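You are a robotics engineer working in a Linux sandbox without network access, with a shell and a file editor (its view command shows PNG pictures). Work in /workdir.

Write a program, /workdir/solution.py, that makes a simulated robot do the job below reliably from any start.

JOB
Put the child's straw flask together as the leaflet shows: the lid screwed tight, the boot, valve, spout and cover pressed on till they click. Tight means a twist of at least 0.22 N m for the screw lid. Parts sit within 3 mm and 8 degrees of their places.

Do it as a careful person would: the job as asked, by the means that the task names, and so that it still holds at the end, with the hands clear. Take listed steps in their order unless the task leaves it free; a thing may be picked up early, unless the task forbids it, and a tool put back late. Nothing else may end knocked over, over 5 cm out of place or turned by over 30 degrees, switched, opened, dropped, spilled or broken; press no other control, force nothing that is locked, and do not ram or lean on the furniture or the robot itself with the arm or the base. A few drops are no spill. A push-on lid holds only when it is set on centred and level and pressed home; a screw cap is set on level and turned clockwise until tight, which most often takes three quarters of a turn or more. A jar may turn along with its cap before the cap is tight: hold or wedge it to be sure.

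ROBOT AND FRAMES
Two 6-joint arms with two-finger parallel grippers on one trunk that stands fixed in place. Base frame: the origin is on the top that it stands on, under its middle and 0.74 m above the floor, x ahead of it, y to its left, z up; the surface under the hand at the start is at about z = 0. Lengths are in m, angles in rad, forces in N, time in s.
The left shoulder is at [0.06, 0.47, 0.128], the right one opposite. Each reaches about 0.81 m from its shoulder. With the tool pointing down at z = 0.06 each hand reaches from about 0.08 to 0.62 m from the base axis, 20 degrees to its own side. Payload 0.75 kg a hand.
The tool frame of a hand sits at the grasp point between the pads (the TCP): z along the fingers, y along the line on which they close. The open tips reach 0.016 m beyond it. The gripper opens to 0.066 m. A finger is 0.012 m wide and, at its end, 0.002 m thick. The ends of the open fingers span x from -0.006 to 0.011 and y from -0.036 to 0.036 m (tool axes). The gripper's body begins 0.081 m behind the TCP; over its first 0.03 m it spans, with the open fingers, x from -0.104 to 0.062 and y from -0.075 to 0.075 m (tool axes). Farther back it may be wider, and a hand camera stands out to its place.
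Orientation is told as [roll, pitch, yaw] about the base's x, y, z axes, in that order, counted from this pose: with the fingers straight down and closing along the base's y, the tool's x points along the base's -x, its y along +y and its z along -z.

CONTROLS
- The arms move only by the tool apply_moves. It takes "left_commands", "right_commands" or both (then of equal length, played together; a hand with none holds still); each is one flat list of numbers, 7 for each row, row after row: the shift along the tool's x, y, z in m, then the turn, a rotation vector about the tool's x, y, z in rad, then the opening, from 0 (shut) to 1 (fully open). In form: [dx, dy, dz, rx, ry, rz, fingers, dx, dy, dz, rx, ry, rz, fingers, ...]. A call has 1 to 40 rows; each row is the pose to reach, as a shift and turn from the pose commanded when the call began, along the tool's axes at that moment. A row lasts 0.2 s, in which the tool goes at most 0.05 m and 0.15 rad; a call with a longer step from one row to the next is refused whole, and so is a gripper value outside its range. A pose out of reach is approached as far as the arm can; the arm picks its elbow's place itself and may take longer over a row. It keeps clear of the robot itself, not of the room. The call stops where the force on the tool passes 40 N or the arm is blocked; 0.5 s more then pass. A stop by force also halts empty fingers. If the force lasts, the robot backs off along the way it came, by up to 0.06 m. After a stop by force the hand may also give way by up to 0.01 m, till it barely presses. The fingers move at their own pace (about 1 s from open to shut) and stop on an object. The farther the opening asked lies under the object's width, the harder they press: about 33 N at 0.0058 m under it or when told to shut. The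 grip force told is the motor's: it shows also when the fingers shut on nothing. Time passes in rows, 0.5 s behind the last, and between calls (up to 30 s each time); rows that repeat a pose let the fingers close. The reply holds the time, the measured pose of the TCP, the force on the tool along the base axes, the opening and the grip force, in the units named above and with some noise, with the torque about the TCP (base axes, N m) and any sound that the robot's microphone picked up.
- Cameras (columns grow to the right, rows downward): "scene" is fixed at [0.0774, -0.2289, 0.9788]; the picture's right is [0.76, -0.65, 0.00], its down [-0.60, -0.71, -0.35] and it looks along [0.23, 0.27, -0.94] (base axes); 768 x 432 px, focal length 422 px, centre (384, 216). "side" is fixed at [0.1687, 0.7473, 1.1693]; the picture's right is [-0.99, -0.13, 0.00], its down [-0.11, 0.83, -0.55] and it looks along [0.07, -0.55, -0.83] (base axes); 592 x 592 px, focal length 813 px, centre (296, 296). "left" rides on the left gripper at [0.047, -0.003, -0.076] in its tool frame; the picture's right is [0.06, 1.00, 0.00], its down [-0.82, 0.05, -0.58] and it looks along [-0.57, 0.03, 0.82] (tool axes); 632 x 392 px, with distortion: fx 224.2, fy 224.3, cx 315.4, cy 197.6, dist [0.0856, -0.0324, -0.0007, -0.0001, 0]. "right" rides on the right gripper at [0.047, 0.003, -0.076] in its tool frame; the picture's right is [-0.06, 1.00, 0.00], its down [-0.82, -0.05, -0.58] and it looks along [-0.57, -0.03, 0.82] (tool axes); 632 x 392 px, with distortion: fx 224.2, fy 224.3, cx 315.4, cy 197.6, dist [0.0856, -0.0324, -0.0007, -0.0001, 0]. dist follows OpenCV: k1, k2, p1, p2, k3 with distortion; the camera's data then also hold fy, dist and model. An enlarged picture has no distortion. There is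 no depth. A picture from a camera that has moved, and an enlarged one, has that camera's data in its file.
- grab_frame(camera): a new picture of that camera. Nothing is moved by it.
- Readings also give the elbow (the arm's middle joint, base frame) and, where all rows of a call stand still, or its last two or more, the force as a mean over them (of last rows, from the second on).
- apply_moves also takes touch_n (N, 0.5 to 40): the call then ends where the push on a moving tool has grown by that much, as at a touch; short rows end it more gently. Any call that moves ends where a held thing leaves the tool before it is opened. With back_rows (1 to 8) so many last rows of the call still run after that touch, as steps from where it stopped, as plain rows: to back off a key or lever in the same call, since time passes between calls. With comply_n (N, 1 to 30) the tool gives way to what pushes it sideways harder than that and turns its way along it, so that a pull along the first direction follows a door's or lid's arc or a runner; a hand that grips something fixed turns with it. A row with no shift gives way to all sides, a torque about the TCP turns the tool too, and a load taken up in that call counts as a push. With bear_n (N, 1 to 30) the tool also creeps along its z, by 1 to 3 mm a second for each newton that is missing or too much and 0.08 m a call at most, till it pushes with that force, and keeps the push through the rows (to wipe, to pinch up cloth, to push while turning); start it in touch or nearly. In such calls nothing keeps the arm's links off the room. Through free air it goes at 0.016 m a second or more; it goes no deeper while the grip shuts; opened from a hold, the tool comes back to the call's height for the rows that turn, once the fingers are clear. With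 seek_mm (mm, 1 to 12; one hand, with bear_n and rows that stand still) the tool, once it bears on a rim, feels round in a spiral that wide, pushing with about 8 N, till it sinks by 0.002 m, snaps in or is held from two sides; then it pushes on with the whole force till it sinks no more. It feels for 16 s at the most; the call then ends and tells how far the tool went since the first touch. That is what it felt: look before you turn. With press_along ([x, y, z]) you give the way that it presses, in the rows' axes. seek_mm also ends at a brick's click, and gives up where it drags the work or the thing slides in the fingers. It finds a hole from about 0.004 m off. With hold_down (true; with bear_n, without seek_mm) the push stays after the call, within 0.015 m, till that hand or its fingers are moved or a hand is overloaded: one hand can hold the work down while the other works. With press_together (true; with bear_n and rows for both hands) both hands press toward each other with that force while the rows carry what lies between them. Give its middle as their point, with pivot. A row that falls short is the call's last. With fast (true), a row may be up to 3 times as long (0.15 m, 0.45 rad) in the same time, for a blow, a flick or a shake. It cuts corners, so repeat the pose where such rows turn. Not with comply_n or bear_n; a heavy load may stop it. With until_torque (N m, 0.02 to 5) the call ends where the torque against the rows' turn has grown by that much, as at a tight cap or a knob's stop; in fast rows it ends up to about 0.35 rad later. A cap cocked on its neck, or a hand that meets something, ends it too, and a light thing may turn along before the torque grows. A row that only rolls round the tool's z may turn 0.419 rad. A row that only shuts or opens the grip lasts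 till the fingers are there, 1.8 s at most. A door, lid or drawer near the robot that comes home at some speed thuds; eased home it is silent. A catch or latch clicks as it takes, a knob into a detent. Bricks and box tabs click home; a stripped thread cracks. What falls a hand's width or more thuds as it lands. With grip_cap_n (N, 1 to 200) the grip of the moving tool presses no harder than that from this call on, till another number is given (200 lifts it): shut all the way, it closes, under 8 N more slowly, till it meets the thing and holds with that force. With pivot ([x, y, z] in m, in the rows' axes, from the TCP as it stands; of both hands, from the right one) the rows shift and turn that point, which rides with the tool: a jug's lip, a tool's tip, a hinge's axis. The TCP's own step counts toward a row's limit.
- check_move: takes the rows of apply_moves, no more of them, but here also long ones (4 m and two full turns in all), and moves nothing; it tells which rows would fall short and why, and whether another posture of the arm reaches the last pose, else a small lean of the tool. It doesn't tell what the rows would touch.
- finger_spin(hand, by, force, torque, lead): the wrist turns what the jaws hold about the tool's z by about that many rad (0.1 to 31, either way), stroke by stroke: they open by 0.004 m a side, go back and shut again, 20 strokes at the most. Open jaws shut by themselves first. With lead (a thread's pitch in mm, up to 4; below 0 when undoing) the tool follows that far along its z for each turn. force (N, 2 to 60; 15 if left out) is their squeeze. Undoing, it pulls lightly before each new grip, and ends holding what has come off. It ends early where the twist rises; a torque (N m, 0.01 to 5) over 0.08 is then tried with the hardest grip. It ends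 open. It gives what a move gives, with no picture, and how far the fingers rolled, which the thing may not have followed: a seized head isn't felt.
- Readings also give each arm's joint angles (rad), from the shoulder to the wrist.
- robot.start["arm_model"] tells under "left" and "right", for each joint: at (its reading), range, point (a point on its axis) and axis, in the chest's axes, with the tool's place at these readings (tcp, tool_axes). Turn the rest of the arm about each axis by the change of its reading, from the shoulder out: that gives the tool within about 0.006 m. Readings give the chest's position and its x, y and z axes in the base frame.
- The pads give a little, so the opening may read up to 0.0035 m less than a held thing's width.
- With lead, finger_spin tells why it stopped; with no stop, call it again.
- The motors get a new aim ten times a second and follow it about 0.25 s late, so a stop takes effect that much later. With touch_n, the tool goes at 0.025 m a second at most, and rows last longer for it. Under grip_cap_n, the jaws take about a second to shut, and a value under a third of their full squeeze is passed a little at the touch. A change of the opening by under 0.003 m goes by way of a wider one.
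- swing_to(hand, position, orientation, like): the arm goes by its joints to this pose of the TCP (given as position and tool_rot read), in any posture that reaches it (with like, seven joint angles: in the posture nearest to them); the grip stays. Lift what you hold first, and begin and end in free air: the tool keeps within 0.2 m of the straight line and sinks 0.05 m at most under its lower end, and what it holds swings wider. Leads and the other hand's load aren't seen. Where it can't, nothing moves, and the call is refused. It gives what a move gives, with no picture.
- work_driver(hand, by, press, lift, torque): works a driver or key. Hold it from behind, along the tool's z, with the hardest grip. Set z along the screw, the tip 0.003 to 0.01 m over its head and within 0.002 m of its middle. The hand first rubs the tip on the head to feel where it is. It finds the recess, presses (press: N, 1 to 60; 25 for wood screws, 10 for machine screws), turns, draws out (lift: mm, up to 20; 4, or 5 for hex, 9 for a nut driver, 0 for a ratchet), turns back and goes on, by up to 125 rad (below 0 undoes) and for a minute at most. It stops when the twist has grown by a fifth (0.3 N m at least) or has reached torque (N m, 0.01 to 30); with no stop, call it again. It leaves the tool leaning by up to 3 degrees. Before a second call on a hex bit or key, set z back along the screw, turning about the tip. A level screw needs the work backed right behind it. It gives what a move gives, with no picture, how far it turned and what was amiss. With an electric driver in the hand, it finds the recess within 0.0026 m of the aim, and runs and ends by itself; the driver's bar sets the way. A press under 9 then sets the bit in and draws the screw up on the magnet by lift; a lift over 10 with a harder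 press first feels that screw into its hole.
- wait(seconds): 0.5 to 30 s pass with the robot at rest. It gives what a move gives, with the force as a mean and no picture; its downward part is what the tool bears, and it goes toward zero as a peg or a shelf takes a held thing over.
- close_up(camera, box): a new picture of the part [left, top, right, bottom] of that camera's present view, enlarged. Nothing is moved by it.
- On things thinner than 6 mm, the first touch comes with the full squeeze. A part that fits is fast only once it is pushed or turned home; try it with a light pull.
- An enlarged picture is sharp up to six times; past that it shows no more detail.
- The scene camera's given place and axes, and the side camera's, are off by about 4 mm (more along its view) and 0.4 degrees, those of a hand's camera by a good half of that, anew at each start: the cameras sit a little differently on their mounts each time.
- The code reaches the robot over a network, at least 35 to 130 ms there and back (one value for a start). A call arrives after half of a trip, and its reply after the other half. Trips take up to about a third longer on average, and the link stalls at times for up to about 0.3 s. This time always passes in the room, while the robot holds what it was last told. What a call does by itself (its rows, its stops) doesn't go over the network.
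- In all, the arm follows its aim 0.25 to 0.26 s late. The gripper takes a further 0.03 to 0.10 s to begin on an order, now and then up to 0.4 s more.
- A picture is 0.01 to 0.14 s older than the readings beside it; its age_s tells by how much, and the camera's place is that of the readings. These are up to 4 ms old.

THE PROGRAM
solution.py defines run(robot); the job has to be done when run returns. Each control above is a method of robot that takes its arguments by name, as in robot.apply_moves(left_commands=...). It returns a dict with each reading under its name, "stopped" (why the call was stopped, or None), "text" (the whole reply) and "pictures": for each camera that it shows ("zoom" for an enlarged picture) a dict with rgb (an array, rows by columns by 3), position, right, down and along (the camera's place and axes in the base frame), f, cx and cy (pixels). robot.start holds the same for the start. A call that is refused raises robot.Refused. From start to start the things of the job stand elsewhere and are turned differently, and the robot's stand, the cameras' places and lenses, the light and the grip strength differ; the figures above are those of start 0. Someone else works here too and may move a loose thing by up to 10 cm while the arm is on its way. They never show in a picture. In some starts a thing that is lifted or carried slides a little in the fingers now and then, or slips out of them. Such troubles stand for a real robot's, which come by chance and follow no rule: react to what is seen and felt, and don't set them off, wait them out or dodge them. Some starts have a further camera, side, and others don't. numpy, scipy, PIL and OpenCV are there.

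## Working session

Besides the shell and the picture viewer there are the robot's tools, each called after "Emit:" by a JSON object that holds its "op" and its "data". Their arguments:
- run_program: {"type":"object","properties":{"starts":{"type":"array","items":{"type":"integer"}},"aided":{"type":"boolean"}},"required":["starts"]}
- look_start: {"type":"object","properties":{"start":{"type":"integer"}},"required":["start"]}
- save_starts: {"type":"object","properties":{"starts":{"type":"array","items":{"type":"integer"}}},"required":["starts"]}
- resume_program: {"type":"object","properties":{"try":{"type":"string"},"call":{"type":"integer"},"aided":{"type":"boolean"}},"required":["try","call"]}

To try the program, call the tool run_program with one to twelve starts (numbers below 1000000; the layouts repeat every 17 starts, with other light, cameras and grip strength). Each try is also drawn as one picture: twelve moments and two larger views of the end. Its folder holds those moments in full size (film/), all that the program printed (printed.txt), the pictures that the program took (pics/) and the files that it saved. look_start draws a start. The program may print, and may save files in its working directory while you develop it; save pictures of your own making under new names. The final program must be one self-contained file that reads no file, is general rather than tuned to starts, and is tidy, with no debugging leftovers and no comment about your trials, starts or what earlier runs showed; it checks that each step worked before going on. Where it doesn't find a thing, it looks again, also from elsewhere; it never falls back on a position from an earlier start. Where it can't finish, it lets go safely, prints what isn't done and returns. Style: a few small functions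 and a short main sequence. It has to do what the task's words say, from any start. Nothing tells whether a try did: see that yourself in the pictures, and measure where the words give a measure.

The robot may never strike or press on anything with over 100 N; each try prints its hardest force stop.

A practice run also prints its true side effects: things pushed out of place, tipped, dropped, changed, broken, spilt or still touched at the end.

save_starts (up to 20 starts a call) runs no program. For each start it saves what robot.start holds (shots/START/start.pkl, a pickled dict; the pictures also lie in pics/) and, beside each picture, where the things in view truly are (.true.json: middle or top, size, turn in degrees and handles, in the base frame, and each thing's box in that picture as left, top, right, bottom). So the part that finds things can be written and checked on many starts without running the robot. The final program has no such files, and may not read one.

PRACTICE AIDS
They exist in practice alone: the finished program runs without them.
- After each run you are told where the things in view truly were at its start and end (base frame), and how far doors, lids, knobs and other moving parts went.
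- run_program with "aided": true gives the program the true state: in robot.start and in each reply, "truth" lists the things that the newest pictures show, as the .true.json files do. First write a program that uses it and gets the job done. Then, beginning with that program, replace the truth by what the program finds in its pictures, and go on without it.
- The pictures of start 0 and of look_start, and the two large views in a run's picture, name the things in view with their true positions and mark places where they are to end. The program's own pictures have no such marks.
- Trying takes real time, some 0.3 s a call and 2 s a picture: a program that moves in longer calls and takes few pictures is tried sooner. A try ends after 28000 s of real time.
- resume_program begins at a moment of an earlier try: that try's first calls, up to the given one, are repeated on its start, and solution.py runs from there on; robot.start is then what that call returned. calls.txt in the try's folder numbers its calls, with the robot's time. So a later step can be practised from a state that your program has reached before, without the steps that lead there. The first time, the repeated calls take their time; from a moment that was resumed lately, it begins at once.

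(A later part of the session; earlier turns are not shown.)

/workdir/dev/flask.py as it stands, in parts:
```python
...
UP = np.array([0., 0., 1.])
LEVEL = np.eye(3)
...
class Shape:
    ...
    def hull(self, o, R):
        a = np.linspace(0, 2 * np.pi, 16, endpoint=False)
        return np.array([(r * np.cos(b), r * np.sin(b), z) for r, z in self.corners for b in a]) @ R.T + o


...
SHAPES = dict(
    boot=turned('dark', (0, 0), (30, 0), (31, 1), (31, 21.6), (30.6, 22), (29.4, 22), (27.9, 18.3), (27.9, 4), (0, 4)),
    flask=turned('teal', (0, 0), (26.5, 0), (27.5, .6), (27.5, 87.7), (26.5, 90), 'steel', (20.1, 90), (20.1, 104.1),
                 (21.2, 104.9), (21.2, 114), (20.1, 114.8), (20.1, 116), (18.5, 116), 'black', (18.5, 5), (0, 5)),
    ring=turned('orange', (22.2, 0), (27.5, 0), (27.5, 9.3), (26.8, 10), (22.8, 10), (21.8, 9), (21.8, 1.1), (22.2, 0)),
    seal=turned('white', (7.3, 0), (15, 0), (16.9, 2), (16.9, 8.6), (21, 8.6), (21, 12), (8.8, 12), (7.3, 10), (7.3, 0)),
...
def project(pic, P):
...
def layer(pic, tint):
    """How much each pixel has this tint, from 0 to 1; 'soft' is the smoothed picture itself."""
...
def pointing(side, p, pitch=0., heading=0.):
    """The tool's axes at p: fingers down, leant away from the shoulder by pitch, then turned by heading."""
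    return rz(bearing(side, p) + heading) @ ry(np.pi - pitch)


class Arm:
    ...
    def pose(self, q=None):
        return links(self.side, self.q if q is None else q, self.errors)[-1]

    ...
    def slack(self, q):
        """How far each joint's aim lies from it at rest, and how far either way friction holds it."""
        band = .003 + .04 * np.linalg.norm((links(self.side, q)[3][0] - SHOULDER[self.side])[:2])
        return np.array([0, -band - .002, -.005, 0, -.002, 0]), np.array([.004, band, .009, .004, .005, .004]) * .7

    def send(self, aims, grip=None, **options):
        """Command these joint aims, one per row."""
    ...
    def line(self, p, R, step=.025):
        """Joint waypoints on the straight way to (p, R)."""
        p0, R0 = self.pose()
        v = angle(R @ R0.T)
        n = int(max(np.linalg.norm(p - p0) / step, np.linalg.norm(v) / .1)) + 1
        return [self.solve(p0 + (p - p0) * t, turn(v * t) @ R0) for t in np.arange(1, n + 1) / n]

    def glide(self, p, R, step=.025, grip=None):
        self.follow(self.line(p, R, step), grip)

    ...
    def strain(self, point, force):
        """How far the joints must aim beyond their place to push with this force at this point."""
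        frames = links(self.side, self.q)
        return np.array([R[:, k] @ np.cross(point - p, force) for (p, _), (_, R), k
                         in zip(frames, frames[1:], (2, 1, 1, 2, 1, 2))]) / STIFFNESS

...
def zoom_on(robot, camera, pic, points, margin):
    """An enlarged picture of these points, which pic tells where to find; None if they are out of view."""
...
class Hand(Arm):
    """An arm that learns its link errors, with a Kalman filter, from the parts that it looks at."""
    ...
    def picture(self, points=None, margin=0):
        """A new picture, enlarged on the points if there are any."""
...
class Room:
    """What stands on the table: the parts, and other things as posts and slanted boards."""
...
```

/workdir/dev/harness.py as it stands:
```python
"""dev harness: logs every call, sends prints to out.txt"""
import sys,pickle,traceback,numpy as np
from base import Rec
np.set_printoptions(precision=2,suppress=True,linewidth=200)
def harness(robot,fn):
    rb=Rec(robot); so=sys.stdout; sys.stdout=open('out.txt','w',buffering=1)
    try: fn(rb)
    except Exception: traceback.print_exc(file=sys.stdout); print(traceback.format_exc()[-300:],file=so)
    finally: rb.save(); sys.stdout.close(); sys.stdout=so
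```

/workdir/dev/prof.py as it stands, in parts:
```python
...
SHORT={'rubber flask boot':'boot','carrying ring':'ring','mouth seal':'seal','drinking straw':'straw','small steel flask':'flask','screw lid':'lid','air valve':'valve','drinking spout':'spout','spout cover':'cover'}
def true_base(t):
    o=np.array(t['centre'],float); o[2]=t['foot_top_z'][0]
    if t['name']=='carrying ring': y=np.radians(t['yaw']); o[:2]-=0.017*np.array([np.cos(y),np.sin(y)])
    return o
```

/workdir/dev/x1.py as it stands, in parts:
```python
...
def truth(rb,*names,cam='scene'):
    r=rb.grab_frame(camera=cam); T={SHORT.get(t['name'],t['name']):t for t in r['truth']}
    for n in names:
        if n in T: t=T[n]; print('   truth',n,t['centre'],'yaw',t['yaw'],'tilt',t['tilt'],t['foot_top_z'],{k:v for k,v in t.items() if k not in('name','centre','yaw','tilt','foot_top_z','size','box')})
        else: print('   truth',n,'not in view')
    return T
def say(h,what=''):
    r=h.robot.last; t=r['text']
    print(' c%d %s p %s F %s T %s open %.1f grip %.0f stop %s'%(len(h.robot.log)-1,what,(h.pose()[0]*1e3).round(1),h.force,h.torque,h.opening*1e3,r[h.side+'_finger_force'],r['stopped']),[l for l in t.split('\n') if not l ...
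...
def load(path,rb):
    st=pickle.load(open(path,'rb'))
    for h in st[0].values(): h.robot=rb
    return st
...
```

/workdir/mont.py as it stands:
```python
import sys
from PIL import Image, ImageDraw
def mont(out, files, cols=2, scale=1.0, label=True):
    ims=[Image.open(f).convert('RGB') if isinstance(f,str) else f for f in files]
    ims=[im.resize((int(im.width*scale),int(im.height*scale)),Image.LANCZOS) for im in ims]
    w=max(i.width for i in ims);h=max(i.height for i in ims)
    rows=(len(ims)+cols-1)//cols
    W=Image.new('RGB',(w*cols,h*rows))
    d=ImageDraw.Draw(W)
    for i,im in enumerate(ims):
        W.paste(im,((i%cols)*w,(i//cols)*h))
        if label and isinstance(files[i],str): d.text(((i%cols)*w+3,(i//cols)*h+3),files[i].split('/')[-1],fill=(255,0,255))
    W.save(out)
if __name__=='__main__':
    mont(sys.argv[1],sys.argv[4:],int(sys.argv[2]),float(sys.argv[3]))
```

```bash
cd /workdir && cat runs/023_start29/out.txt | cut -c1-190
```

```text
 c1 relax p [ 269.4 -237.9  126.7] F [-0.6  0.7  2.9] T [-0.01  0.2  -0.03] open 54.8 grip 19 stop None []
face 1.023443390894992
  miss [-2.9 -3.1 -9.2] [ -0.   6.  26.   1. -15. -10.] [ -3. -10.   3.   4.  -1. -12.]
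  miss [-0.5 -0.7 -2.1] [-0.  6.  1. -0.  4.  1.] [-3. 17.  7.  3.  1. -6.]
  miss [-0.6 -0.5 -0. ] [ 1. -0.  0. -1.  3.  3.] [-2. 17.  7.  1.  7.  3.]
  miss [0.3 0.2 1.1] [ 1. -4.  0. -2. -3. -0.] [ 2. 12.  8. -4.  4.  3.]
  miss [ 0.3  0.2 -8.9] [  1.   7.  24.  -1. -37.  -1.] [ 2. 12.  8. -4.  4.  3.]
  miss [-1.3 -1.  -2.9] [-4.  3.  7.  8. -2. -2.] [-1. 15. 15.  4. -6. -2.]
  miss [-0.4 -0.4  0.7] [-0. -2. -1.  1.  4.  2.] [-3. 13. 14.  5. -2. -1.]
  miss [0.8 0.6 1. ] [ 0. -2. -1. -2. -3.  2.] [-3.  4. 10.  3.  0.  4.]
  miss [-0.2  0.5  1.1] [ 2. -3. -1. -0. -0.  2.] [ 0. -7.  5. -3. -4.  6.]
 c12 shut p [ 270.8 -238.7  132.4] F [1.3 0.4 0. ] T [ 0.09 -0.07 -0.02] open 55.2 grip 20 stop None []
   truth flask [0.273, -0.237, 0.062] yaw 98.0 tilt 1 [0.004, 0.121] {}
   truth lid [0.273, -0.237, 0.126] yaw 138.0 tilt 1 [0.107, 0.145] {}
   truth ring [0.286, -0.227, 0.099] yaw 36.0 tilt 1 [0.094, 0.105] {}
 travel l need 25 rise 1 fall 1
 look#1 c16 l stack 0.75 [2.2, 1.2, -7.6, 44.8, -47.6] s46 d18 l65 chi 2.6
True
 look#2 c18 l stack 0.78 [0.1, 1.7, -1.5, 20.5, 6.7] s8 d3 l12 chi 13.7
True
  miss [  8.5 -19.3 -14.4] [   4.   88. -120.   -1.   28.    0.] [ -4.  10. -11.  -2.   7.   7.]
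  miss [-0.1 -1.   2.6] [-1. -0. -4. -4. -2.  1.] [  1.  15. -15.  -7.   4.   8.]
  miss [-1.5  0.4  0.2] [-2. -3.  5.  2. -1. -3.] [ -4.  11. -10.  -5.  -4.   4.]
  miss [1.8 0.7 1. ] [ 3. -3.  1.  4.  3. -3.] [-1. -5.  8.  5. -1. -6.]
  miss [1.2 0.1 2.5] [ 2. -3. -0.  0.  0.  6.] [  4. -19.   7.   5.   4.   0.]
  miss [-0.6 -0.3  2.9] [-2. -3.  1. -3. -5.  3.] [  3. -22.   6.   2.  -1.   6.]
  miss [-0.1 -0.6  2.3] [-0. -2. -2.  1.  1. -3.] [ -3. -25.   4.  -2.  -2.   3.]
  miss [ 0.3 -0.4  2.1] [ 2. -3. -1. 12.  2. -6.] [ -1. -27.  -6.  13.   4.  -9.]
 look#3 c27 l stack 0.82 [-0.7, 0.7, 0.5, -3.8, -0.2] s4 d2 l9 chi 7.4
True
gap -0.001338118414432432
  miss [  4.  -13.9   0.4] [  0.  41. -85.   1.  38.  -1.] [  4. -30.  -6.  12.   1. -11.]
  miss [ 0.6 -1.9  2.7] [ -3.   2. -11. -16.   3.  15.] [  1.  18. -17.  -9.   6.   8.]
  miss [0.  0.8 0.9] [-1. -2.  5. -6. -8.  5.] [ -3.  16. -11. -13.  -2.  12.]
  miss [  7.7 -25.1   0.9] [  -1.   81. -171.   -8.   85.    7.] [ -3.  16. -11. -13.  -2.  12.]
  miss [ 1.4 -0.6  1.1] [ -1.   1.  -6. -17.   3.  15.] [ -4.  18. -17. -24.   6.  22.]
  miss [-0.1  0.7  0.9] [ 1. -5.  5.  9.  2. -8.] [ -3.  13. -10.   2.   8.  -1.]
 c31 at flask p [ 268.8 -233.    69.4] F [-2.4  9.4  2.5] T [-0.11 -0.07  0.  ] open 66.0 grip 0 stop None []
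 c31 right p [ 270.8 -238.7  132.4] F [1.3 0.4 0. ] T [ 0.09 -0.07 -0.02] open 55.2 grip 20 stop None []
   truth flask [0.273, -0.237, 0.063] yaw 98.0 tilt 0 [0.005, 0.121] {}
   truth lid [0.273, -0.237, 0.127] yaw 138.0 tilt 0 [0.108, 0.146] {}
 c33 shut p [ 268.7 -233.6   69.1] F [-1.6  4.8  1.7] T [ 0.12  0.07 -0.05] open 53.6 grip 20 stop None []
 c33 right p [ 270.8 -238.7  132.4] F [1.3 0.4 0. ] T [ 0.09 -0.07 -0.02] open 55.2 grip 20 stop None []
   truth flask [0.273, -0.237, 0.063] yaw 98.0 tilt 0 [0.005, 0.121] {}
   truth lid [0.273, -0.237, 0.127] yaw 138.0 tilt 0 [0.108, 0.146] {}
== checkpoint held call 35
 c36 turn q6 -1.810 lag 0.015 p [ 271.  -238.9  133. ] F [-0.1  0.3  0.2] T [-0.06 -0.14  0.05] open 55.2 grip 20 stop None []
    left F [-0.3, 3.4, 1.4] [0.13, 0.09, -0.02] None
   truth flask [0.273, -0.238, 0.063] yaw 98.0 tilt 0 [0.005, 0.121] {}
   truth lid [0.273, -0.237, 0.127] yaw 132.0 tilt 0 [0.108, 0.146] {}
 c38 turn q6 -1.690 lag 0.015 p [ 270.9 -239.   132.8] F [ 0.1 -0.2  0. ] T [ 0.01 -0.11  0.08] open 55.2 grip 19 stop None []
    left F [-1.2, 3.8, 1.0] [0.03, 0.05, -0.04] None
   truth flask [0.273, -0.238, 0.063] yaw 98.0 tilt 1 [0.005, 0.121] {}
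   truth lid [0.273, -0.237, 0.127] yaw 125.0 tilt 1 [0.107, 0.146] {}
 c40 turn q6 -1.561 lag 0.005 p [ 270.9 -239.1  132.7] F [-1.9 -3.   0.5] T [ 0.16 -0.14  0.07] open 55.2 grip 20 stop None []
    left F [-1.4, 5.2, 1.7] [-0.03, 0.07, -0.09] None
   truth flask [0.273, -0.238, 0.063] yaw 98.0 tilt 1 [0.005, 0.121] {}
   truth lid [0.273, -0.237, 0.126] yaw 118.0 tilt 1 [0.107, 0.146] {}
 c42 turn q6 -1.448 lag 0.012 p [ 270.9 -239.3  132.6] F [-0.9 -1.6  0.1] T [ 0.01 -0.09  0.06] open 55.2 grip 20 stop None []
    left F [-1.1, 4.3, 0.8] [-0.03, 0.07, -0.03] None
   truth flask [0.273, -0.238, 0.063] yaw 98.0 tilt 1 [0.005, 0.121] {}
   truth lid [0.273, -0.237, 0.126] yaw 111.0 tilt 1 [0.107, 0.145] {}
 c44 turn q6 -1.322 lag 0.006 p [ 270.9 -239.6  132.3] F [-1.7 -2.2  0. ] T [ 0.11 -0.13  0.06] open 55.2 grip 20 stop None []
    left F [-0.7, 3.9, 1.8] [-0.06, 0.1, -0.05] None
   truth flask [0.273, -0.238, 0.063] yaw 98.0 tilt 1 [0.004, 0.121] {}
   truth lid [0.273, -0.237, 0.126] yaw 104.0 tilt 1 [0.107, 0.145] {}
 c46 turn q6 -1.203 lag 0.007 p [ 270.9 -239.5  132.2] F [-1.6 -1.6 -0.1] T [ 0.09 -0.19  0.02] open 55.2 grip 20 stop None []
    left F [-1.0, 4.1, 2.4] [-0.01, 0.11, -0.03] None
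   truth flask [0.273, -0.238, 0.063] yaw 98.0 tilt 1 [0.004, 0.121] {}
   truth lid [0.273, -0.237, 0.126] yaw 97.0 tilt 1 [0.107, 0.145] {}
 c48 turn q6 -1.090 lag 0.014 p [ 270.8 -239.6  132.1] F [ 0.1 -0.3 -0.9] T [-0.03 -0.23  0.05] open 55.2 grip 20 stop None []
    left F [-1.8, 2.6, 0.7] [-0.01, 0.14, -0.03] None
   truth flask [0.273, -0.238, 0.063] yaw 98.0 tilt 1 [0.004, 0.121] {}
   truth lid [0.273, -0.237, 0.126] yaw 91.0 tilt 1 [0.107, 0.145] {}
 c50 turn q6 -0.969 lag 0.013 p [ 270.7 -239.7  131.9] F [-1.1 -2.5  0. ] T [ 0.02 -0.24  0.07] open 55.2 grip 20 stop None []
    left F [-0.6, 1.4, 1.4] [-0.02, 0.15, -0.08] None
   truth flask [0.273, -0.238, 0.063] yaw 98.0 tilt 1 [0.004, 0.121] {}
   truth lid [0.273, -0.237, 0.126] yaw 84.0 tilt 1 [0.107, 0.145] {}
 c52 turn q6 -0.841 lag 0.005 p [ 270.6 -239.7  131.9] F [-1.1 -2.7  0.3] T [ 0.14 -0.3   0.03] open 55.2 grip 20 stop None []
    left F [-2.1, 2.4, 2.4] [0.01, 0.2, -0.06] None
   truth flask [0.273, -0.238, 0.063] yaw 98.0 tilt 1 [0.004, 0.121] {}
   truth lid [0.273, -0.237, 0.126] yaw 76.0 tilt 1 [0.107, 0.145] {}
 c54 turn q6 -0.728 lag 0.012 p [ 270.6 -239.8  131.8] F [-0.3  0.6 -0.2] T [-0.06 -0.28  0.05] open 55.2 grip 20 stop None []
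    left F [-0.1, 1.5, 1.4] [0.0, 0.27, -0.1] None
   truth flask [0.273, -0.238, 0.063] yaw 98.0 tilt 1 [0.004, 0.121] {}
   truth lid [0.273, -0.237, 0.126] yaw 70.0 tilt 1 [0.106, 0.145] {}
 c56 turn q6 -0.607 lag 0.011 p [ 270.6 -239.8  131.7] F [-0.1  0.   0.5] T [-0.15 -0.08  0.1 ] open 55.0 grip 20 stop None []
    left F [-0.3, 1.1, 1.8] [0.01, 0.15, -0.02] None
   truth flask [0.273, -0.238, 0.063] yaw 98.0 tilt 1 [0.004, 0.121] {}
   truth lid [0.273, -0.238, 0.126] yaw 63.0 tilt 1 [0.106, 0.145] {}
 c58 turn q6 -0.488 lag 0.012 p [ 270.7 -239.9  131.7] F [-1.5 -2.5  1.2] T [ 0.03 -0.4   0.05] open 55.0 grip 19 stop None []
    left F [-1.4, 1.1, 3.2] [0.06, 0.27, -0.08] None
   truth flask [0.273, -0.238, 0.063] yaw 98.0 tilt 1 [0.004, 0.121] {}
   truth lid [0.273, -0.238, 0.126] yaw 56.0 tilt 1 [0.106, 0.145] {}
 c60 turn q6 -0.362 lag 0.006 p [ 270.7 -240.   131.6] F [-0.1 -1.2  0.3] T [-0.19 -0.08  0.02] open 55.0 grip 20 stop None []
    left F [-0.4, 1.9, 2.1] [0.06, 0.18, -0.05] None
   truth flask [0.273, -0.238, 0.063] yaw 98.0 tilt 1 [0.004, 0.121] {}
   truth lid [0.274, -0.238, 0.125] yaw 49.0 tilt 1 [0.106, 0.145] {}
 c62 turn q6 -0.242 lag 0.006 p [ 270.9 -240.   131.5] F [-0.5 -2.5  1.1] T [-0.16  0.02  0.05] open 55.0 grip 20 stop None []
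    left F [0.2, 2.7, 1.9] [0.04, 0.15, -0.04] None
   truth flask [0.273, -0.238, 0.062] yaw 98.0 tilt 1 [0.004, 0.121] {}
   truth lid [0.274, -0.238, 0.125] yaw 42.0 tilt 1 [0.106, 0.144] {}
```

```bash
cd /workdir && tail -3 runs/023_start29/calls.txt | cut -c1-150; cat > solution.py <<'E'
import sys,os; sys.path.insert(0,'/workdir/dev')
from harness import *
from x1 import *
def run(robot): harness(robot,main)
def main(rb):
    hands,room=load('/workdir/runs/023_start29/held.pkl',rb); P=room.parts; h=hands['right']; g=hands['left']
    rest=h.q+h.slack(h.q)[0]; strain=h.strain(h.pose()[0],-UP*5); a=.12*14
    h.aim=rest+strain+np.r_[0,0,0,0,0,a]
    for k in range(22):
        h.send([rest+strain+np.r_[0,0,0,0,0,a+.015*i] for i in (1,2,3,3,3,3)]); a+=.045; say(h,'turn q6 %.3f lag %.3f'%(h.q[5],h.aim[5]-h.q[5])); r=rb.last
        T=truth(rb); print('    left F',r['left_force'],r['left_wrist_torque'],r.get('heard'),T['flask']['yaw'],T['lid']['yaw'],T['lid']['tilt'],T['lid']['foot_top_z'],T['ring']['yaw'])
        if h.stopped: print(rb.last['text']); break
E
```

```text
234 327.8 s grab_frame
235 329.6 s apply_moves
236 329.7 s grab_frame
```

Emit:
{"op": "resume_program", "data": {"try": "runs/023_start29", "call": 236, "aided": true}}

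```text
start 29: the program ran to its end; ended at 372 s after 44 calls; force stops 0; side effects: kid flask is still touched; kid lid is still touched; picture: runs/024_start29/film.png
truly, at the start (base frame, m): rubber flask boot middle [0.277, -0.233, 0.011], turned -127.0 degrees; carrying ring middle [0.331, 0.066, 0.005], turned 70.0 degrees; mouth seal middle [0.228, 0.122, 0.006], turned -119.0 degrees; drinking straw middle [0.391, -0.336, 0.07], turned 86.0 degrees; small steel flask middle [0.363, -0.071, 0.058], turned 117.0 degrees; screw lid middle [0.139, -0.341, 0.019], turned -71.0 degrees; air valve middle [0.293, -0.13, 0.006], turned -54.0 degrees; drinking spout middle [0.111, -0.016, 0.017], turned 60.0 degrees; spout cover middle [0.235, -0.008, 0.023], turned -151.0 degrees; straw holder middle [0.391, -0.336, 0.018], turned -88.0 degrees; straw flask leaflet middle [0.559, -0.018, 0.133], turned -84.0 degrees; round vase middle [0.61, -0.43, 0.095], turned -70.0 degrees
truly, at the end (base frame, m): rubber flask boot middle [0.27, -0.231, 0.012], turned -161.0 degrees; carrying ring middle [0.286, -0.228, 0.1], turned 16.0 degrees; drinking straw middle [0.391, -0.336, 0.07], turned 86.0 degrees; small steel flask middle [0.27, -0.232, 0.063], turned 78.0 degrees; screw lid middle [0.27, -0.233, 0.125], turned -3.0 degrees; air valve middle [0.293, -0.13, 0.006], turned -54.0 degrees; drinking spout middle [0.111, -0.016, 0.017], turned 60.0 degrees; spout cover middle [0.235, -0.008, 0.023], turned -151.0 degrees; straw holder middle [0.391, -0.336, 0.018], turned -88.0 degrees; straw flask leaflet middle [0.559, -0.018, 0.133], turned -84.0 degrees; round vase middle [0.61, -0.43, 0.095], turned -70.0 degrees
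```

```bash
cd /workdir && cat runs/024_start29/out.txt | cut -c1-190; rm -f tmp/a.png; python3 mont.py tmp/a.png 2 0.8 runs/023_start29/v/001.jpg runs/023_start29/v/002.jpg runs/023_start29/v/003.jpg $(ls runs/023_start29/pics/*zoom*.png | tail -1)
```

```text
 c1 turn q6 -0.197 lag 0.006 p [ 271.  -240.   131.4] F [-1.   0.3  1.7] T [-0.15 -0.16  0.08] open 55.0 grip 20 stop None []
    left F [0.5, 1.9, 2.5] [0.13, 0.19, 0.01] None 98.0 40.0 1 [0.106, 0.144] 36.0
 c3 turn q6 -0.156 lag 0.010 p [ 271.  -240.   131.2] F [-0.3 -1.8  0.2] T [-0.16 -0.13  0.03] open 55.0 grip 20 stop None []
    left F [-0.9, 2.1, 1.9] [0.05, 0.13, -0.05] None 98.0 37.0 1 [0.106, 0.144] 36.0
 c5 turn q6 -0.106 lag 0.006 p [ 271.  -240.1  131.3] F [ 0.5 -1.   0.8] T [-0.17 -0.14  0.04] open 55.0 grip 19 stop None []
    left F [0.3, 1.5, 2.3] [0.06, 0.14, -0.06] None 98.0 34.0 1 [0.106, 0.144] 36.0
 c7 turn q6 -0.065 lag 0.009 p [ 271.  -240.1  131.2] F [-0.2 -0.7  1.3] T [-0.2  -0.16  0.03] open 55.0 grip 20 stop None []
    left F [0.1, 1.8, 1.8] [0.11, 0.17, -0.03] None 98.0 32.0 1 [0.106, 0.144] 36.0
 c9 turn q6 -0.025 lag 0.014 p [ 270.  -240.8  131.5] F [-1.4 -2.4 -0.6] T [ 0.12 -0.17  0.08] open 55.0 grip 20 stop None []
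    left F [-1.7, 3.9, 3.8] [-0.19, 0.01, -0.11] None 98.0 30.0 0 [0.106, 0.144] 36.0
 c11 turn q6 0.012 lag 0.022 p [ 270.  -240.9  131.4] F [-1.1 -2.3 -0.5] T [ 0.05 -0.1   0.23] open 55.0 grip 20 stop None []
    left F [-0.2, 4.5, 2.0] [-0.23, 0.05, -0.16] None 98.0 28.0 0 [0.106, 0.144] 36.0
 c13 turn q6 0.055 lag 0.024 p [ 270.1 -240.9  131.4] F [-1.8 -3.5 -0.1] T [ 0.02 -0.06  0.3 ] open 55.0 grip 20 stop None []
    left F [-0.1, 3.7, 2.2] [-0.22, 0.01, -0.36] None 98.0 25.0 0 [0.106, 0.144] 36.0
 c15 turn q6 0.091 lag 0.034 p [ 270.1 -240.9  131.3] F [-0.6 -2.  -0.2] T [-0.05  0.01  0.44] open 55.0 grip 20 stop None []
    left F [0.5, 2.8, 1.7] [-0.18, 0.03, -0.38] None 98.0 23.0 0 [0.106, 0.144] 36.0
 c17 turn q6 0.140 lag 0.029 p [ 269.8 -240.4  131.2] F [-0.8 -1.6  0.4] T [-0.12  0.04  0.46] open 55.0 grip 20 stop None []
    left F [-1.0, 3.1, 2.4] [-0.13, -0.02, -0.38] None 97.0 21.0 0 [0.106, 0.144] 35.0
 c19 turn q6 0.182 lag 0.032 p [ 269.6 -240.   131.1] F [-1.  -1.2  0.4] T [-0.11  0.02  0.44] open 55.0 grip 20 stop None []
    left F [0.0, 2.7, 1.2] [-0.16, 0.0, -0.39] None 96.0 19.0 0 [0.106, 0.144] 33.0
 c21 turn q6 0.237 lag 0.022 p [ 269.5 -239.8  131.1] F [-1.6 -0.7  0.5] T [-0.06  0.04  0.32] open 54.6 grip 19 stop None []
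    left F [1.4, -0.7, 2.3] [-0.03, 0.01, -0.27] None 95.0 18.0 0 [0.106, 0.144] 33.0
 c23 turn q6 0.276 lag 0.028 p [ 269.4 -239.7  131.1] F [-1.3 -0.2  0.1] T [-0.04 -0.06  0.32] open 54.4 grip 19 stop None []
    left F [1.5, -1.6, 1.8] [-0.03, 0.01, -0.29] None 95.0 18.0 0 [0.106, 0.144] 33.0
 c25 turn q6 0.317 lag 0.032 p [ 269.7 -239.2  131.2] F [0.6 1.  1.1] T [-0.12  0.07  0.52] open 54.2 grip 18 stop None []
    left F [0.9, -1.2, 1.9] [-0.01, -0.01, -0.43] None 95.0 18.0 0 [0.106, 0.143] 33.0
 c27 turn q6 0.357 lag 0.037 p [ 269.9 -238.9  131.2] F [-0.4 -0.1 -0.6] T [-0.13  0.07  0.53] open 54.2 grip 18 stop None []
    left F [1.6, -1.6, 1.9] [0.02, -0.03, -0.44] None 94.0 16.0 0 [0.106, 0.144] 32.0
 c29 turn q6 0.398 lag 0.041 p [ 269.7 -238.7  131.3] F [-0.8 -0.4 -0.6] T [-0.08  0.06  0.58] open 54.2 grip 19 stop None []
    left F [1.1, -2.0, 2.0] [-0.04, -0.02, -0.53] None 93.0 14.0 0 [0.106, 0.144] 31.0
 c31 turn q6 0.447 lag 0.037 p [ 269.4 -238.5  131.1] F [-0.8  0.  -0.4] T [-0.03  0.07  0.49] open 54.2 grip 19 stop None []
    left F [1.7, -1.1, 2.2] [-0.04, -0.02, -0.45] None 91.0 11.0 0 [0.106, 0.144] 29.0
 c33 turn q6 0.509 lag 0.020 p [ 268.9 -237.7  131.3] F [0.2 1.6 0.9] T [-0.08  0.05  0.29] open 54.2 grip 18 stop None []
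    left F [0.9, -3.1, 1.6] [-0.01, -0.04, -0.24] None 88.0 8.0 0 [0.106, 0.144] 26.0
 c35 turn q6 0.554 lag 0.020 p [ 268.5 -237.2  131.4] F [-2.3  0.4 -0.6] T [ 0.31 -0.09  0.27] open 54.2 grip 18 stop None []
    left F [0.7, -3.8, 1.8] [-0.06, 0.05, -0.22] None 85.0 5.0 0 [0.106, 0.144] 23.0
 c37 turn q6 0.588 lag 0.031 p [ 268.4 -236.2  131.3] F [-1.9  3.1 -0.1] T [0.01 0.08 0.39] open 54.2 grip 18 stop None []
    left F [1.8, -4.4, 1.8] [-0.04, -0.04, -0.27] None 83.0 3.0 1 [0.106, 0.144] 21.0
 c39 turn q6 0.628 lag 0.036 p [ 267.8 -235.7  131.5] F [-2.4  2.6  1.4] T [ 0.21 -0.02  0.38] open 54.2 grip 18 stop None []
    left F [1.5, -2.8, 1.7] [-0.02, -0.02, -0.36] None 81.0 1.0 1 [0.106, 0.144] 19.0
 c41 turn q6 0.676 lag 0.034 p [ 267.4 -235.1  131.5] F [-3.2  1.7 -0.6] T [0.46 0.03 0.42] open 54.2 grip 18 stop None []
    left F [1.4, -4.9, 1.2] [-0.06, -0.03, -0.43] None 79.0 -1.0 1 [0.106, 0.144] 17.0
 c43 turn q6 0.719 lag 0.035 p [ 267.2 -234.6  131.6] F [-3.6  1.4  0.6] T [0.41 0.04 0.51] open 54.2 grip 18 stop None []
    left F [2.0, -4.0, 2.1] [-0.02, 0.01, -0.49] None 78.0 -3.0 1 [0.106, 0.145] 16.0
```

View /workdir/tmp/a.png

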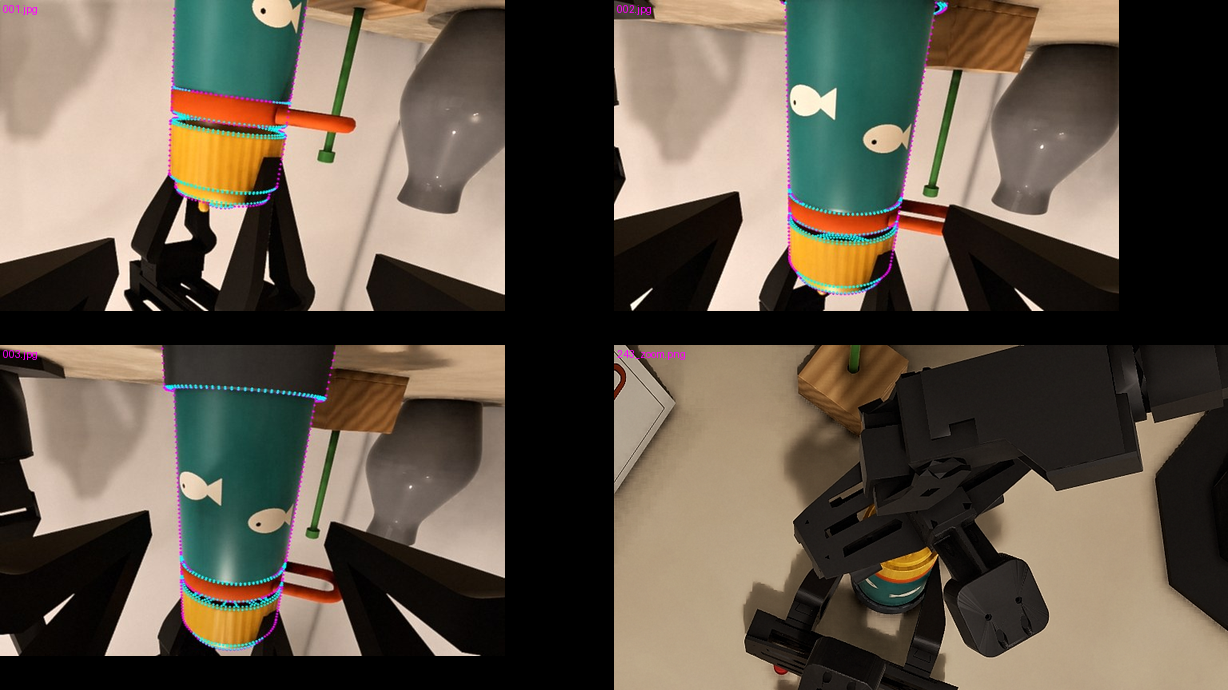

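```bash
cd /workdir
cat > tmp/lay.py <<'E'
import pickle,numpy as np,cv2,sys
sys.path.insert(0,'dev')
from prof import SHORT,true_base
L=pickle.load(open('tmp/layouts.pkl','rb'))
C=dict(boot=(0,0,0),flask=(0,150,150),ring=(255,120,0),seal=(160,160,220),lid=(220,200,0),straw=(0,200,0),spout=(0,0,255),valve=(255,0,0),cover=(255,60,0))
Rr=dict(boot=31,flask=27,ring=27,seal=21,lid=28,straw=7,spout=10,valve=6,cover=28)
ims=[];s=.23
for k in range(17):
    im=np.full((240,330,3),255,np.uint8); f=lambda p:(int(165-p[1]*1000*s),int(205-p[0]*1000*s))
    for y in(.47,-.47): cv2.circle(im,f((.06,y)),int(105*s),(90,90,90),1)
    cv2.circle(im,f((.06,-.47)),int(480*s),(200,220,200),1); cv2.circle(im,f((.06,.47)),int(760*s),(200,200,240),1)
    cv2.circle(im,f((0,0)),int(50*s),(90,90,90),-1)
    for n,t in L[k].items():
        if n in SHORT:
            m=SHORT[n]; cv2.circle(im,f(true_base(t)),max(2,int(Rr[m]*s)),C[m],1 if m=='ring' else -1)
            if m=='ring': o=true_base(t); y=np.radians(t['yaw']); cv2.line(im,f(o),f(o+.062*np.array([np.cos(y),np.sin(y),0])),C[m],1)
        else:
            y=np.radians(t['yaw']); a,b=np.array([np.cos(y),np.sin(y)])*t['size'][0]/2,np.array([-np.sin(y),np.cos(y)])*t['size'][1]/2; c=np.array(t['centre'][:2])
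            cv2.polylines(im,[np.array([f(c+a*i+b*j) for i,j in((1,1),(1,-1),(-1,-1),(-1,1))])],True,(120,80,40),1)
            if 'holder' not in n: cv2.putText(im,n.split()[-1][:5]+str(int(t['size'][2]*100)),(f(c)[0]-20,f(c)[1]),0,.35,(120,80,40))
    cv2.putText(im,str(k),(3,15),0,.5,(255,0,255)); cv2.rectangle(im,(0,0),(329,239),(0,0,0)); ims.append(im)
ims+=[np.zeros_like(ims[0])]*3
cv2.imwrite('tmp/a.png',np.vstack([np.hstack(ims[i:i+5]) for i in range(0,20,5)])[...,::-1])
E
rm -f tmp/a.png; python3 tmp/lay.py
```

```text
(no output)
```

View /workdir/tmp/a.png

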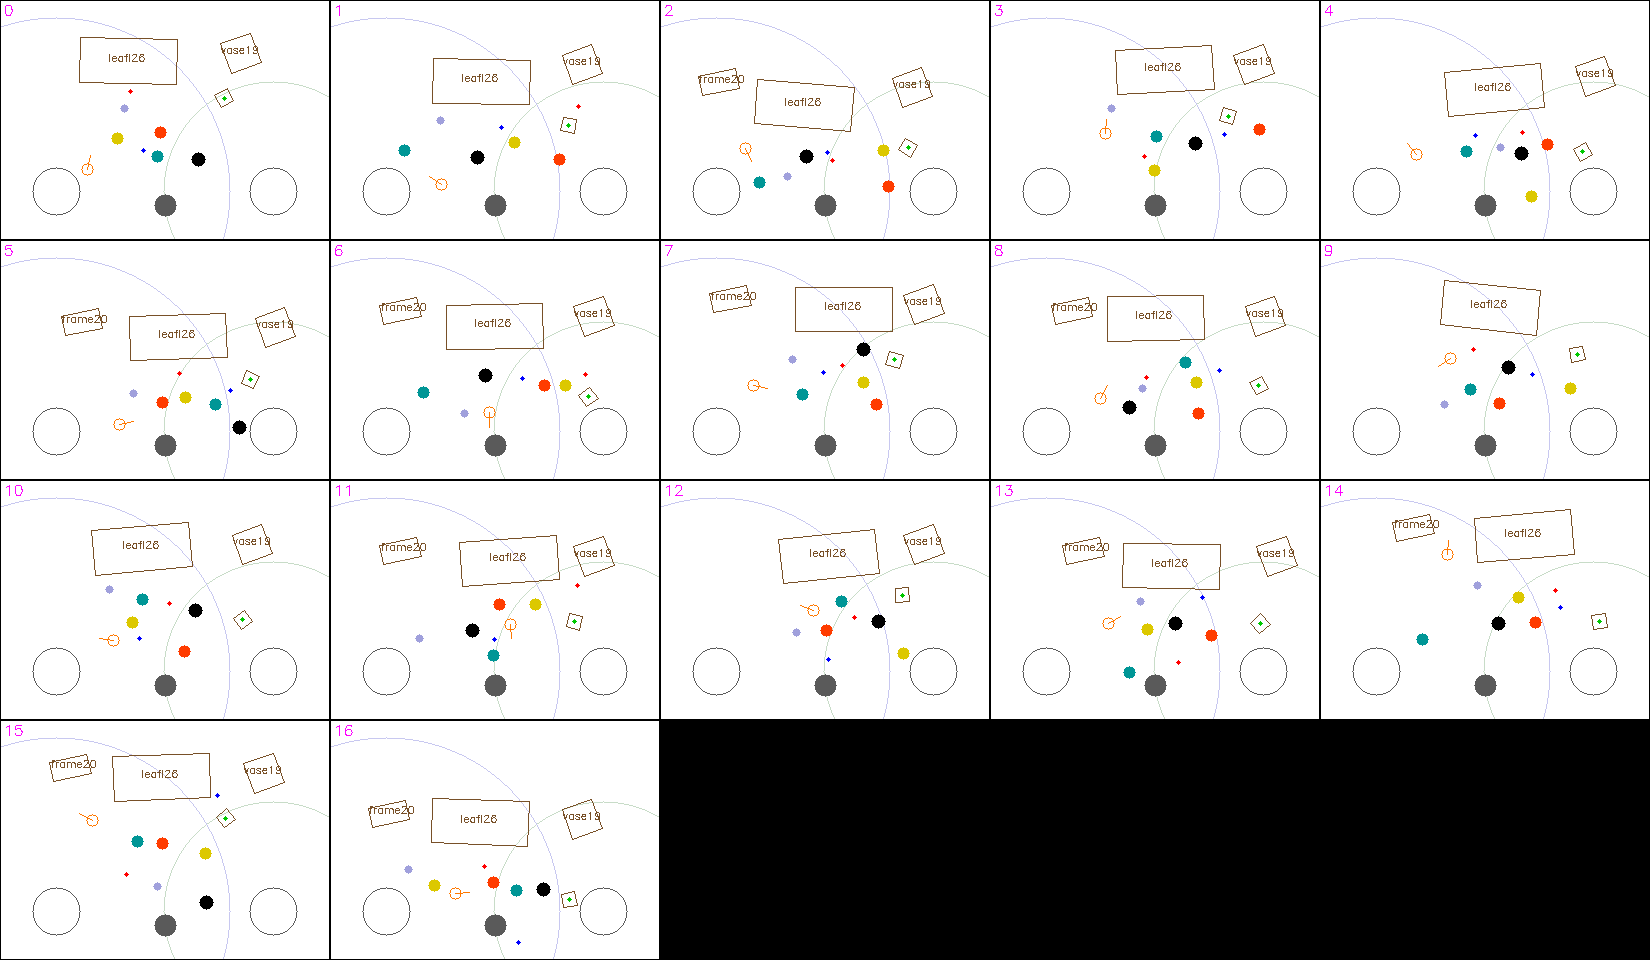

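```bash
cd /workdir && rm -f tmp/a.png; python3 - <<'E'
import pickle,numpy as np
from PIL import Image
from mont import mont
ims=[]
for k in (1,2,3,5,6,8,9,11,13,14,15,16):
    s=pickle.load(open(f'shots/{k}/start.pkl','rb')); p=s['pictures']; print(k,list(p),np.round(p['scene']['position'],2),round(p['scene']['f']),p['scene']['rgb'].shape)
    ims.append(Image.fromarray(p['scene']['rgb']))
mont('tmp/a.png',ims,3,.66)
E
```

```text
1 ['scene', 'right', 'left', 'side'] [0.33 0.14 1.11] 551 (432, 768, 3)
2 ['scene', 'right', 'left', 'side'] [-0.14  0.24  1.05] 539 (432, 768, 3)
3 ['scene', 'right', 'left', 'side'] [-0.03  0.03  0.99] 502 (432, 768, 3)
5 ['scene', 'right', 'left', 'side'] [-0.13  0.03  1.12] 558 (432, 768, 3)
6 ['scene', 'right', 'left', 'side'] [0.01 0.13 1.04] 360 (432, 768, 3)
8 ['scene', 'right', 'left', 'side'] [-0.12  0.03  0.97] 568 (432, 768, 3)
9 ['scene', 'right', 'left', 'side'] [0.09 0.11 1.02] 321 (432, 768, 3)
11 ['scene', 'right', 'left', 'side'] [-0.   -0.21  1.08] 594 (432, 768, 3)
13 ['scene', 'right', 'left', 'side'] [-0.02 -0.21  1.02] 545 (432, 768, 3)
14 ['scene', 'right', 'left', 'side'] [0.03 0.02 1.08] 382 (432, 768, 3)
15 ['scene', 'right', 'left', 'side'] [-0.35  0.69  1.16] 594 (432, 768, 3)
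16 ['scene', 'right', 'left', 'side'] [0.26 0.08 1.03] 537 (432, 768, 3)
```

View /workdir/tmp/a.png

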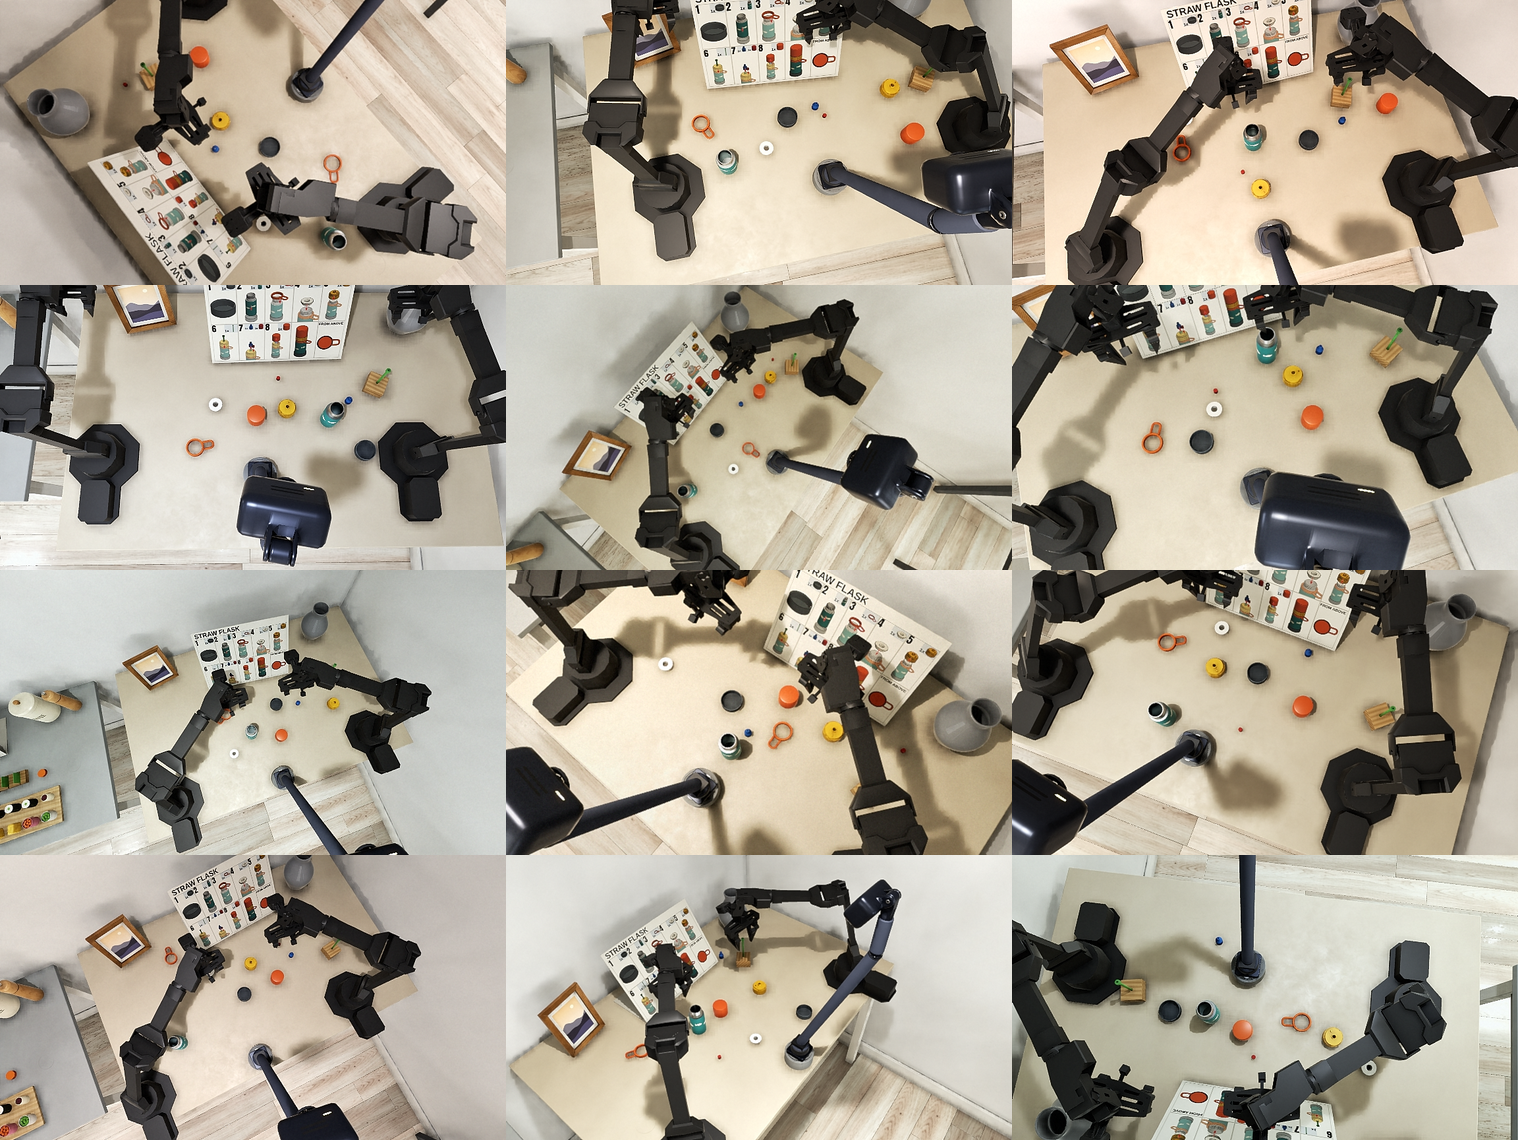

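```bash
cd /workdir && cat > solution.py <<'E'
import sys,os; sys.path.insert(0,'/workdir/dev')
from harness import *
from x1 import *
from scipy.ndimage import maximum_filter
TINT=dict(boot='dark',flask='teal',ring='orange',seal='white',lid='yellow',straw='green',spout='blue',valve='red',cover='orange')
GRID=np.stack(np.meshgrid(np.arange(-.25,.72,.003),np.arange(-.66,.62,.003),indexing='ij'),-1)
def spots(pic,name,z):
    P=np.dstack([GRID,np.full(GRID.shape[:2],z)]); uv=(project(pic,P)-.5).astype(np.float32)
    im=cv2.remap(layer(pic,TINT[name]).astype(np.float32),uv[...,0],uv[...,1],cv2.INTER_LINEAR)
    s=SHAPES[name].radius/.003*.7
    r=cv2.GaussianBlur(im,(0,0),s)-cv2.GaussianBlur(im,(0,0),2*s)
    peaks=(r==maximum_filter(r,int(4*s)))&(r>.02)
    k=np.argsort(-r[peaks]); return P[peaks][k],r[peaks][k]
def run(robot): harness(robot,main)
def main(rb):
    hands={s:Hand(rb,s) for s in('left','right')}; room=Room()
    for h in hands.values():
        p=np.array([.3,.47*(1 if h.side=='left' else -1),.3]); h.glide(p,pointing(h.side,p,0,-1.2*np.sign(p[1])))
    pics={c:rb.grab_frame(camera=c)['pictures'][c] for c in('scene','side') if c in rb.start['pictures']}
    for s,h in hands.items(): pics[s]=h.picture()
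    out=[]; keep={c:dict(p) for c,p in pics.items()}; pic=pics['scene']
    for n in TINT:
        z=.085 if n=='straw' else SHAPES[n].height/2
        for at,r in list(zip(*spots(pic,n,z)))[:5]:
            o=np.r_[at[:2],.005*(n=='straw')]
            zm=zoom_on(rb,'scene',pic,SHAPES[n].hull(o,LEVEL),12)
            if zm: out.append((n,o,r,{k:v for k,v in zm.items()}))
    pickle.dump((keep,out),open('find.pkl','wb'))
E
```

```text
(no output)
```

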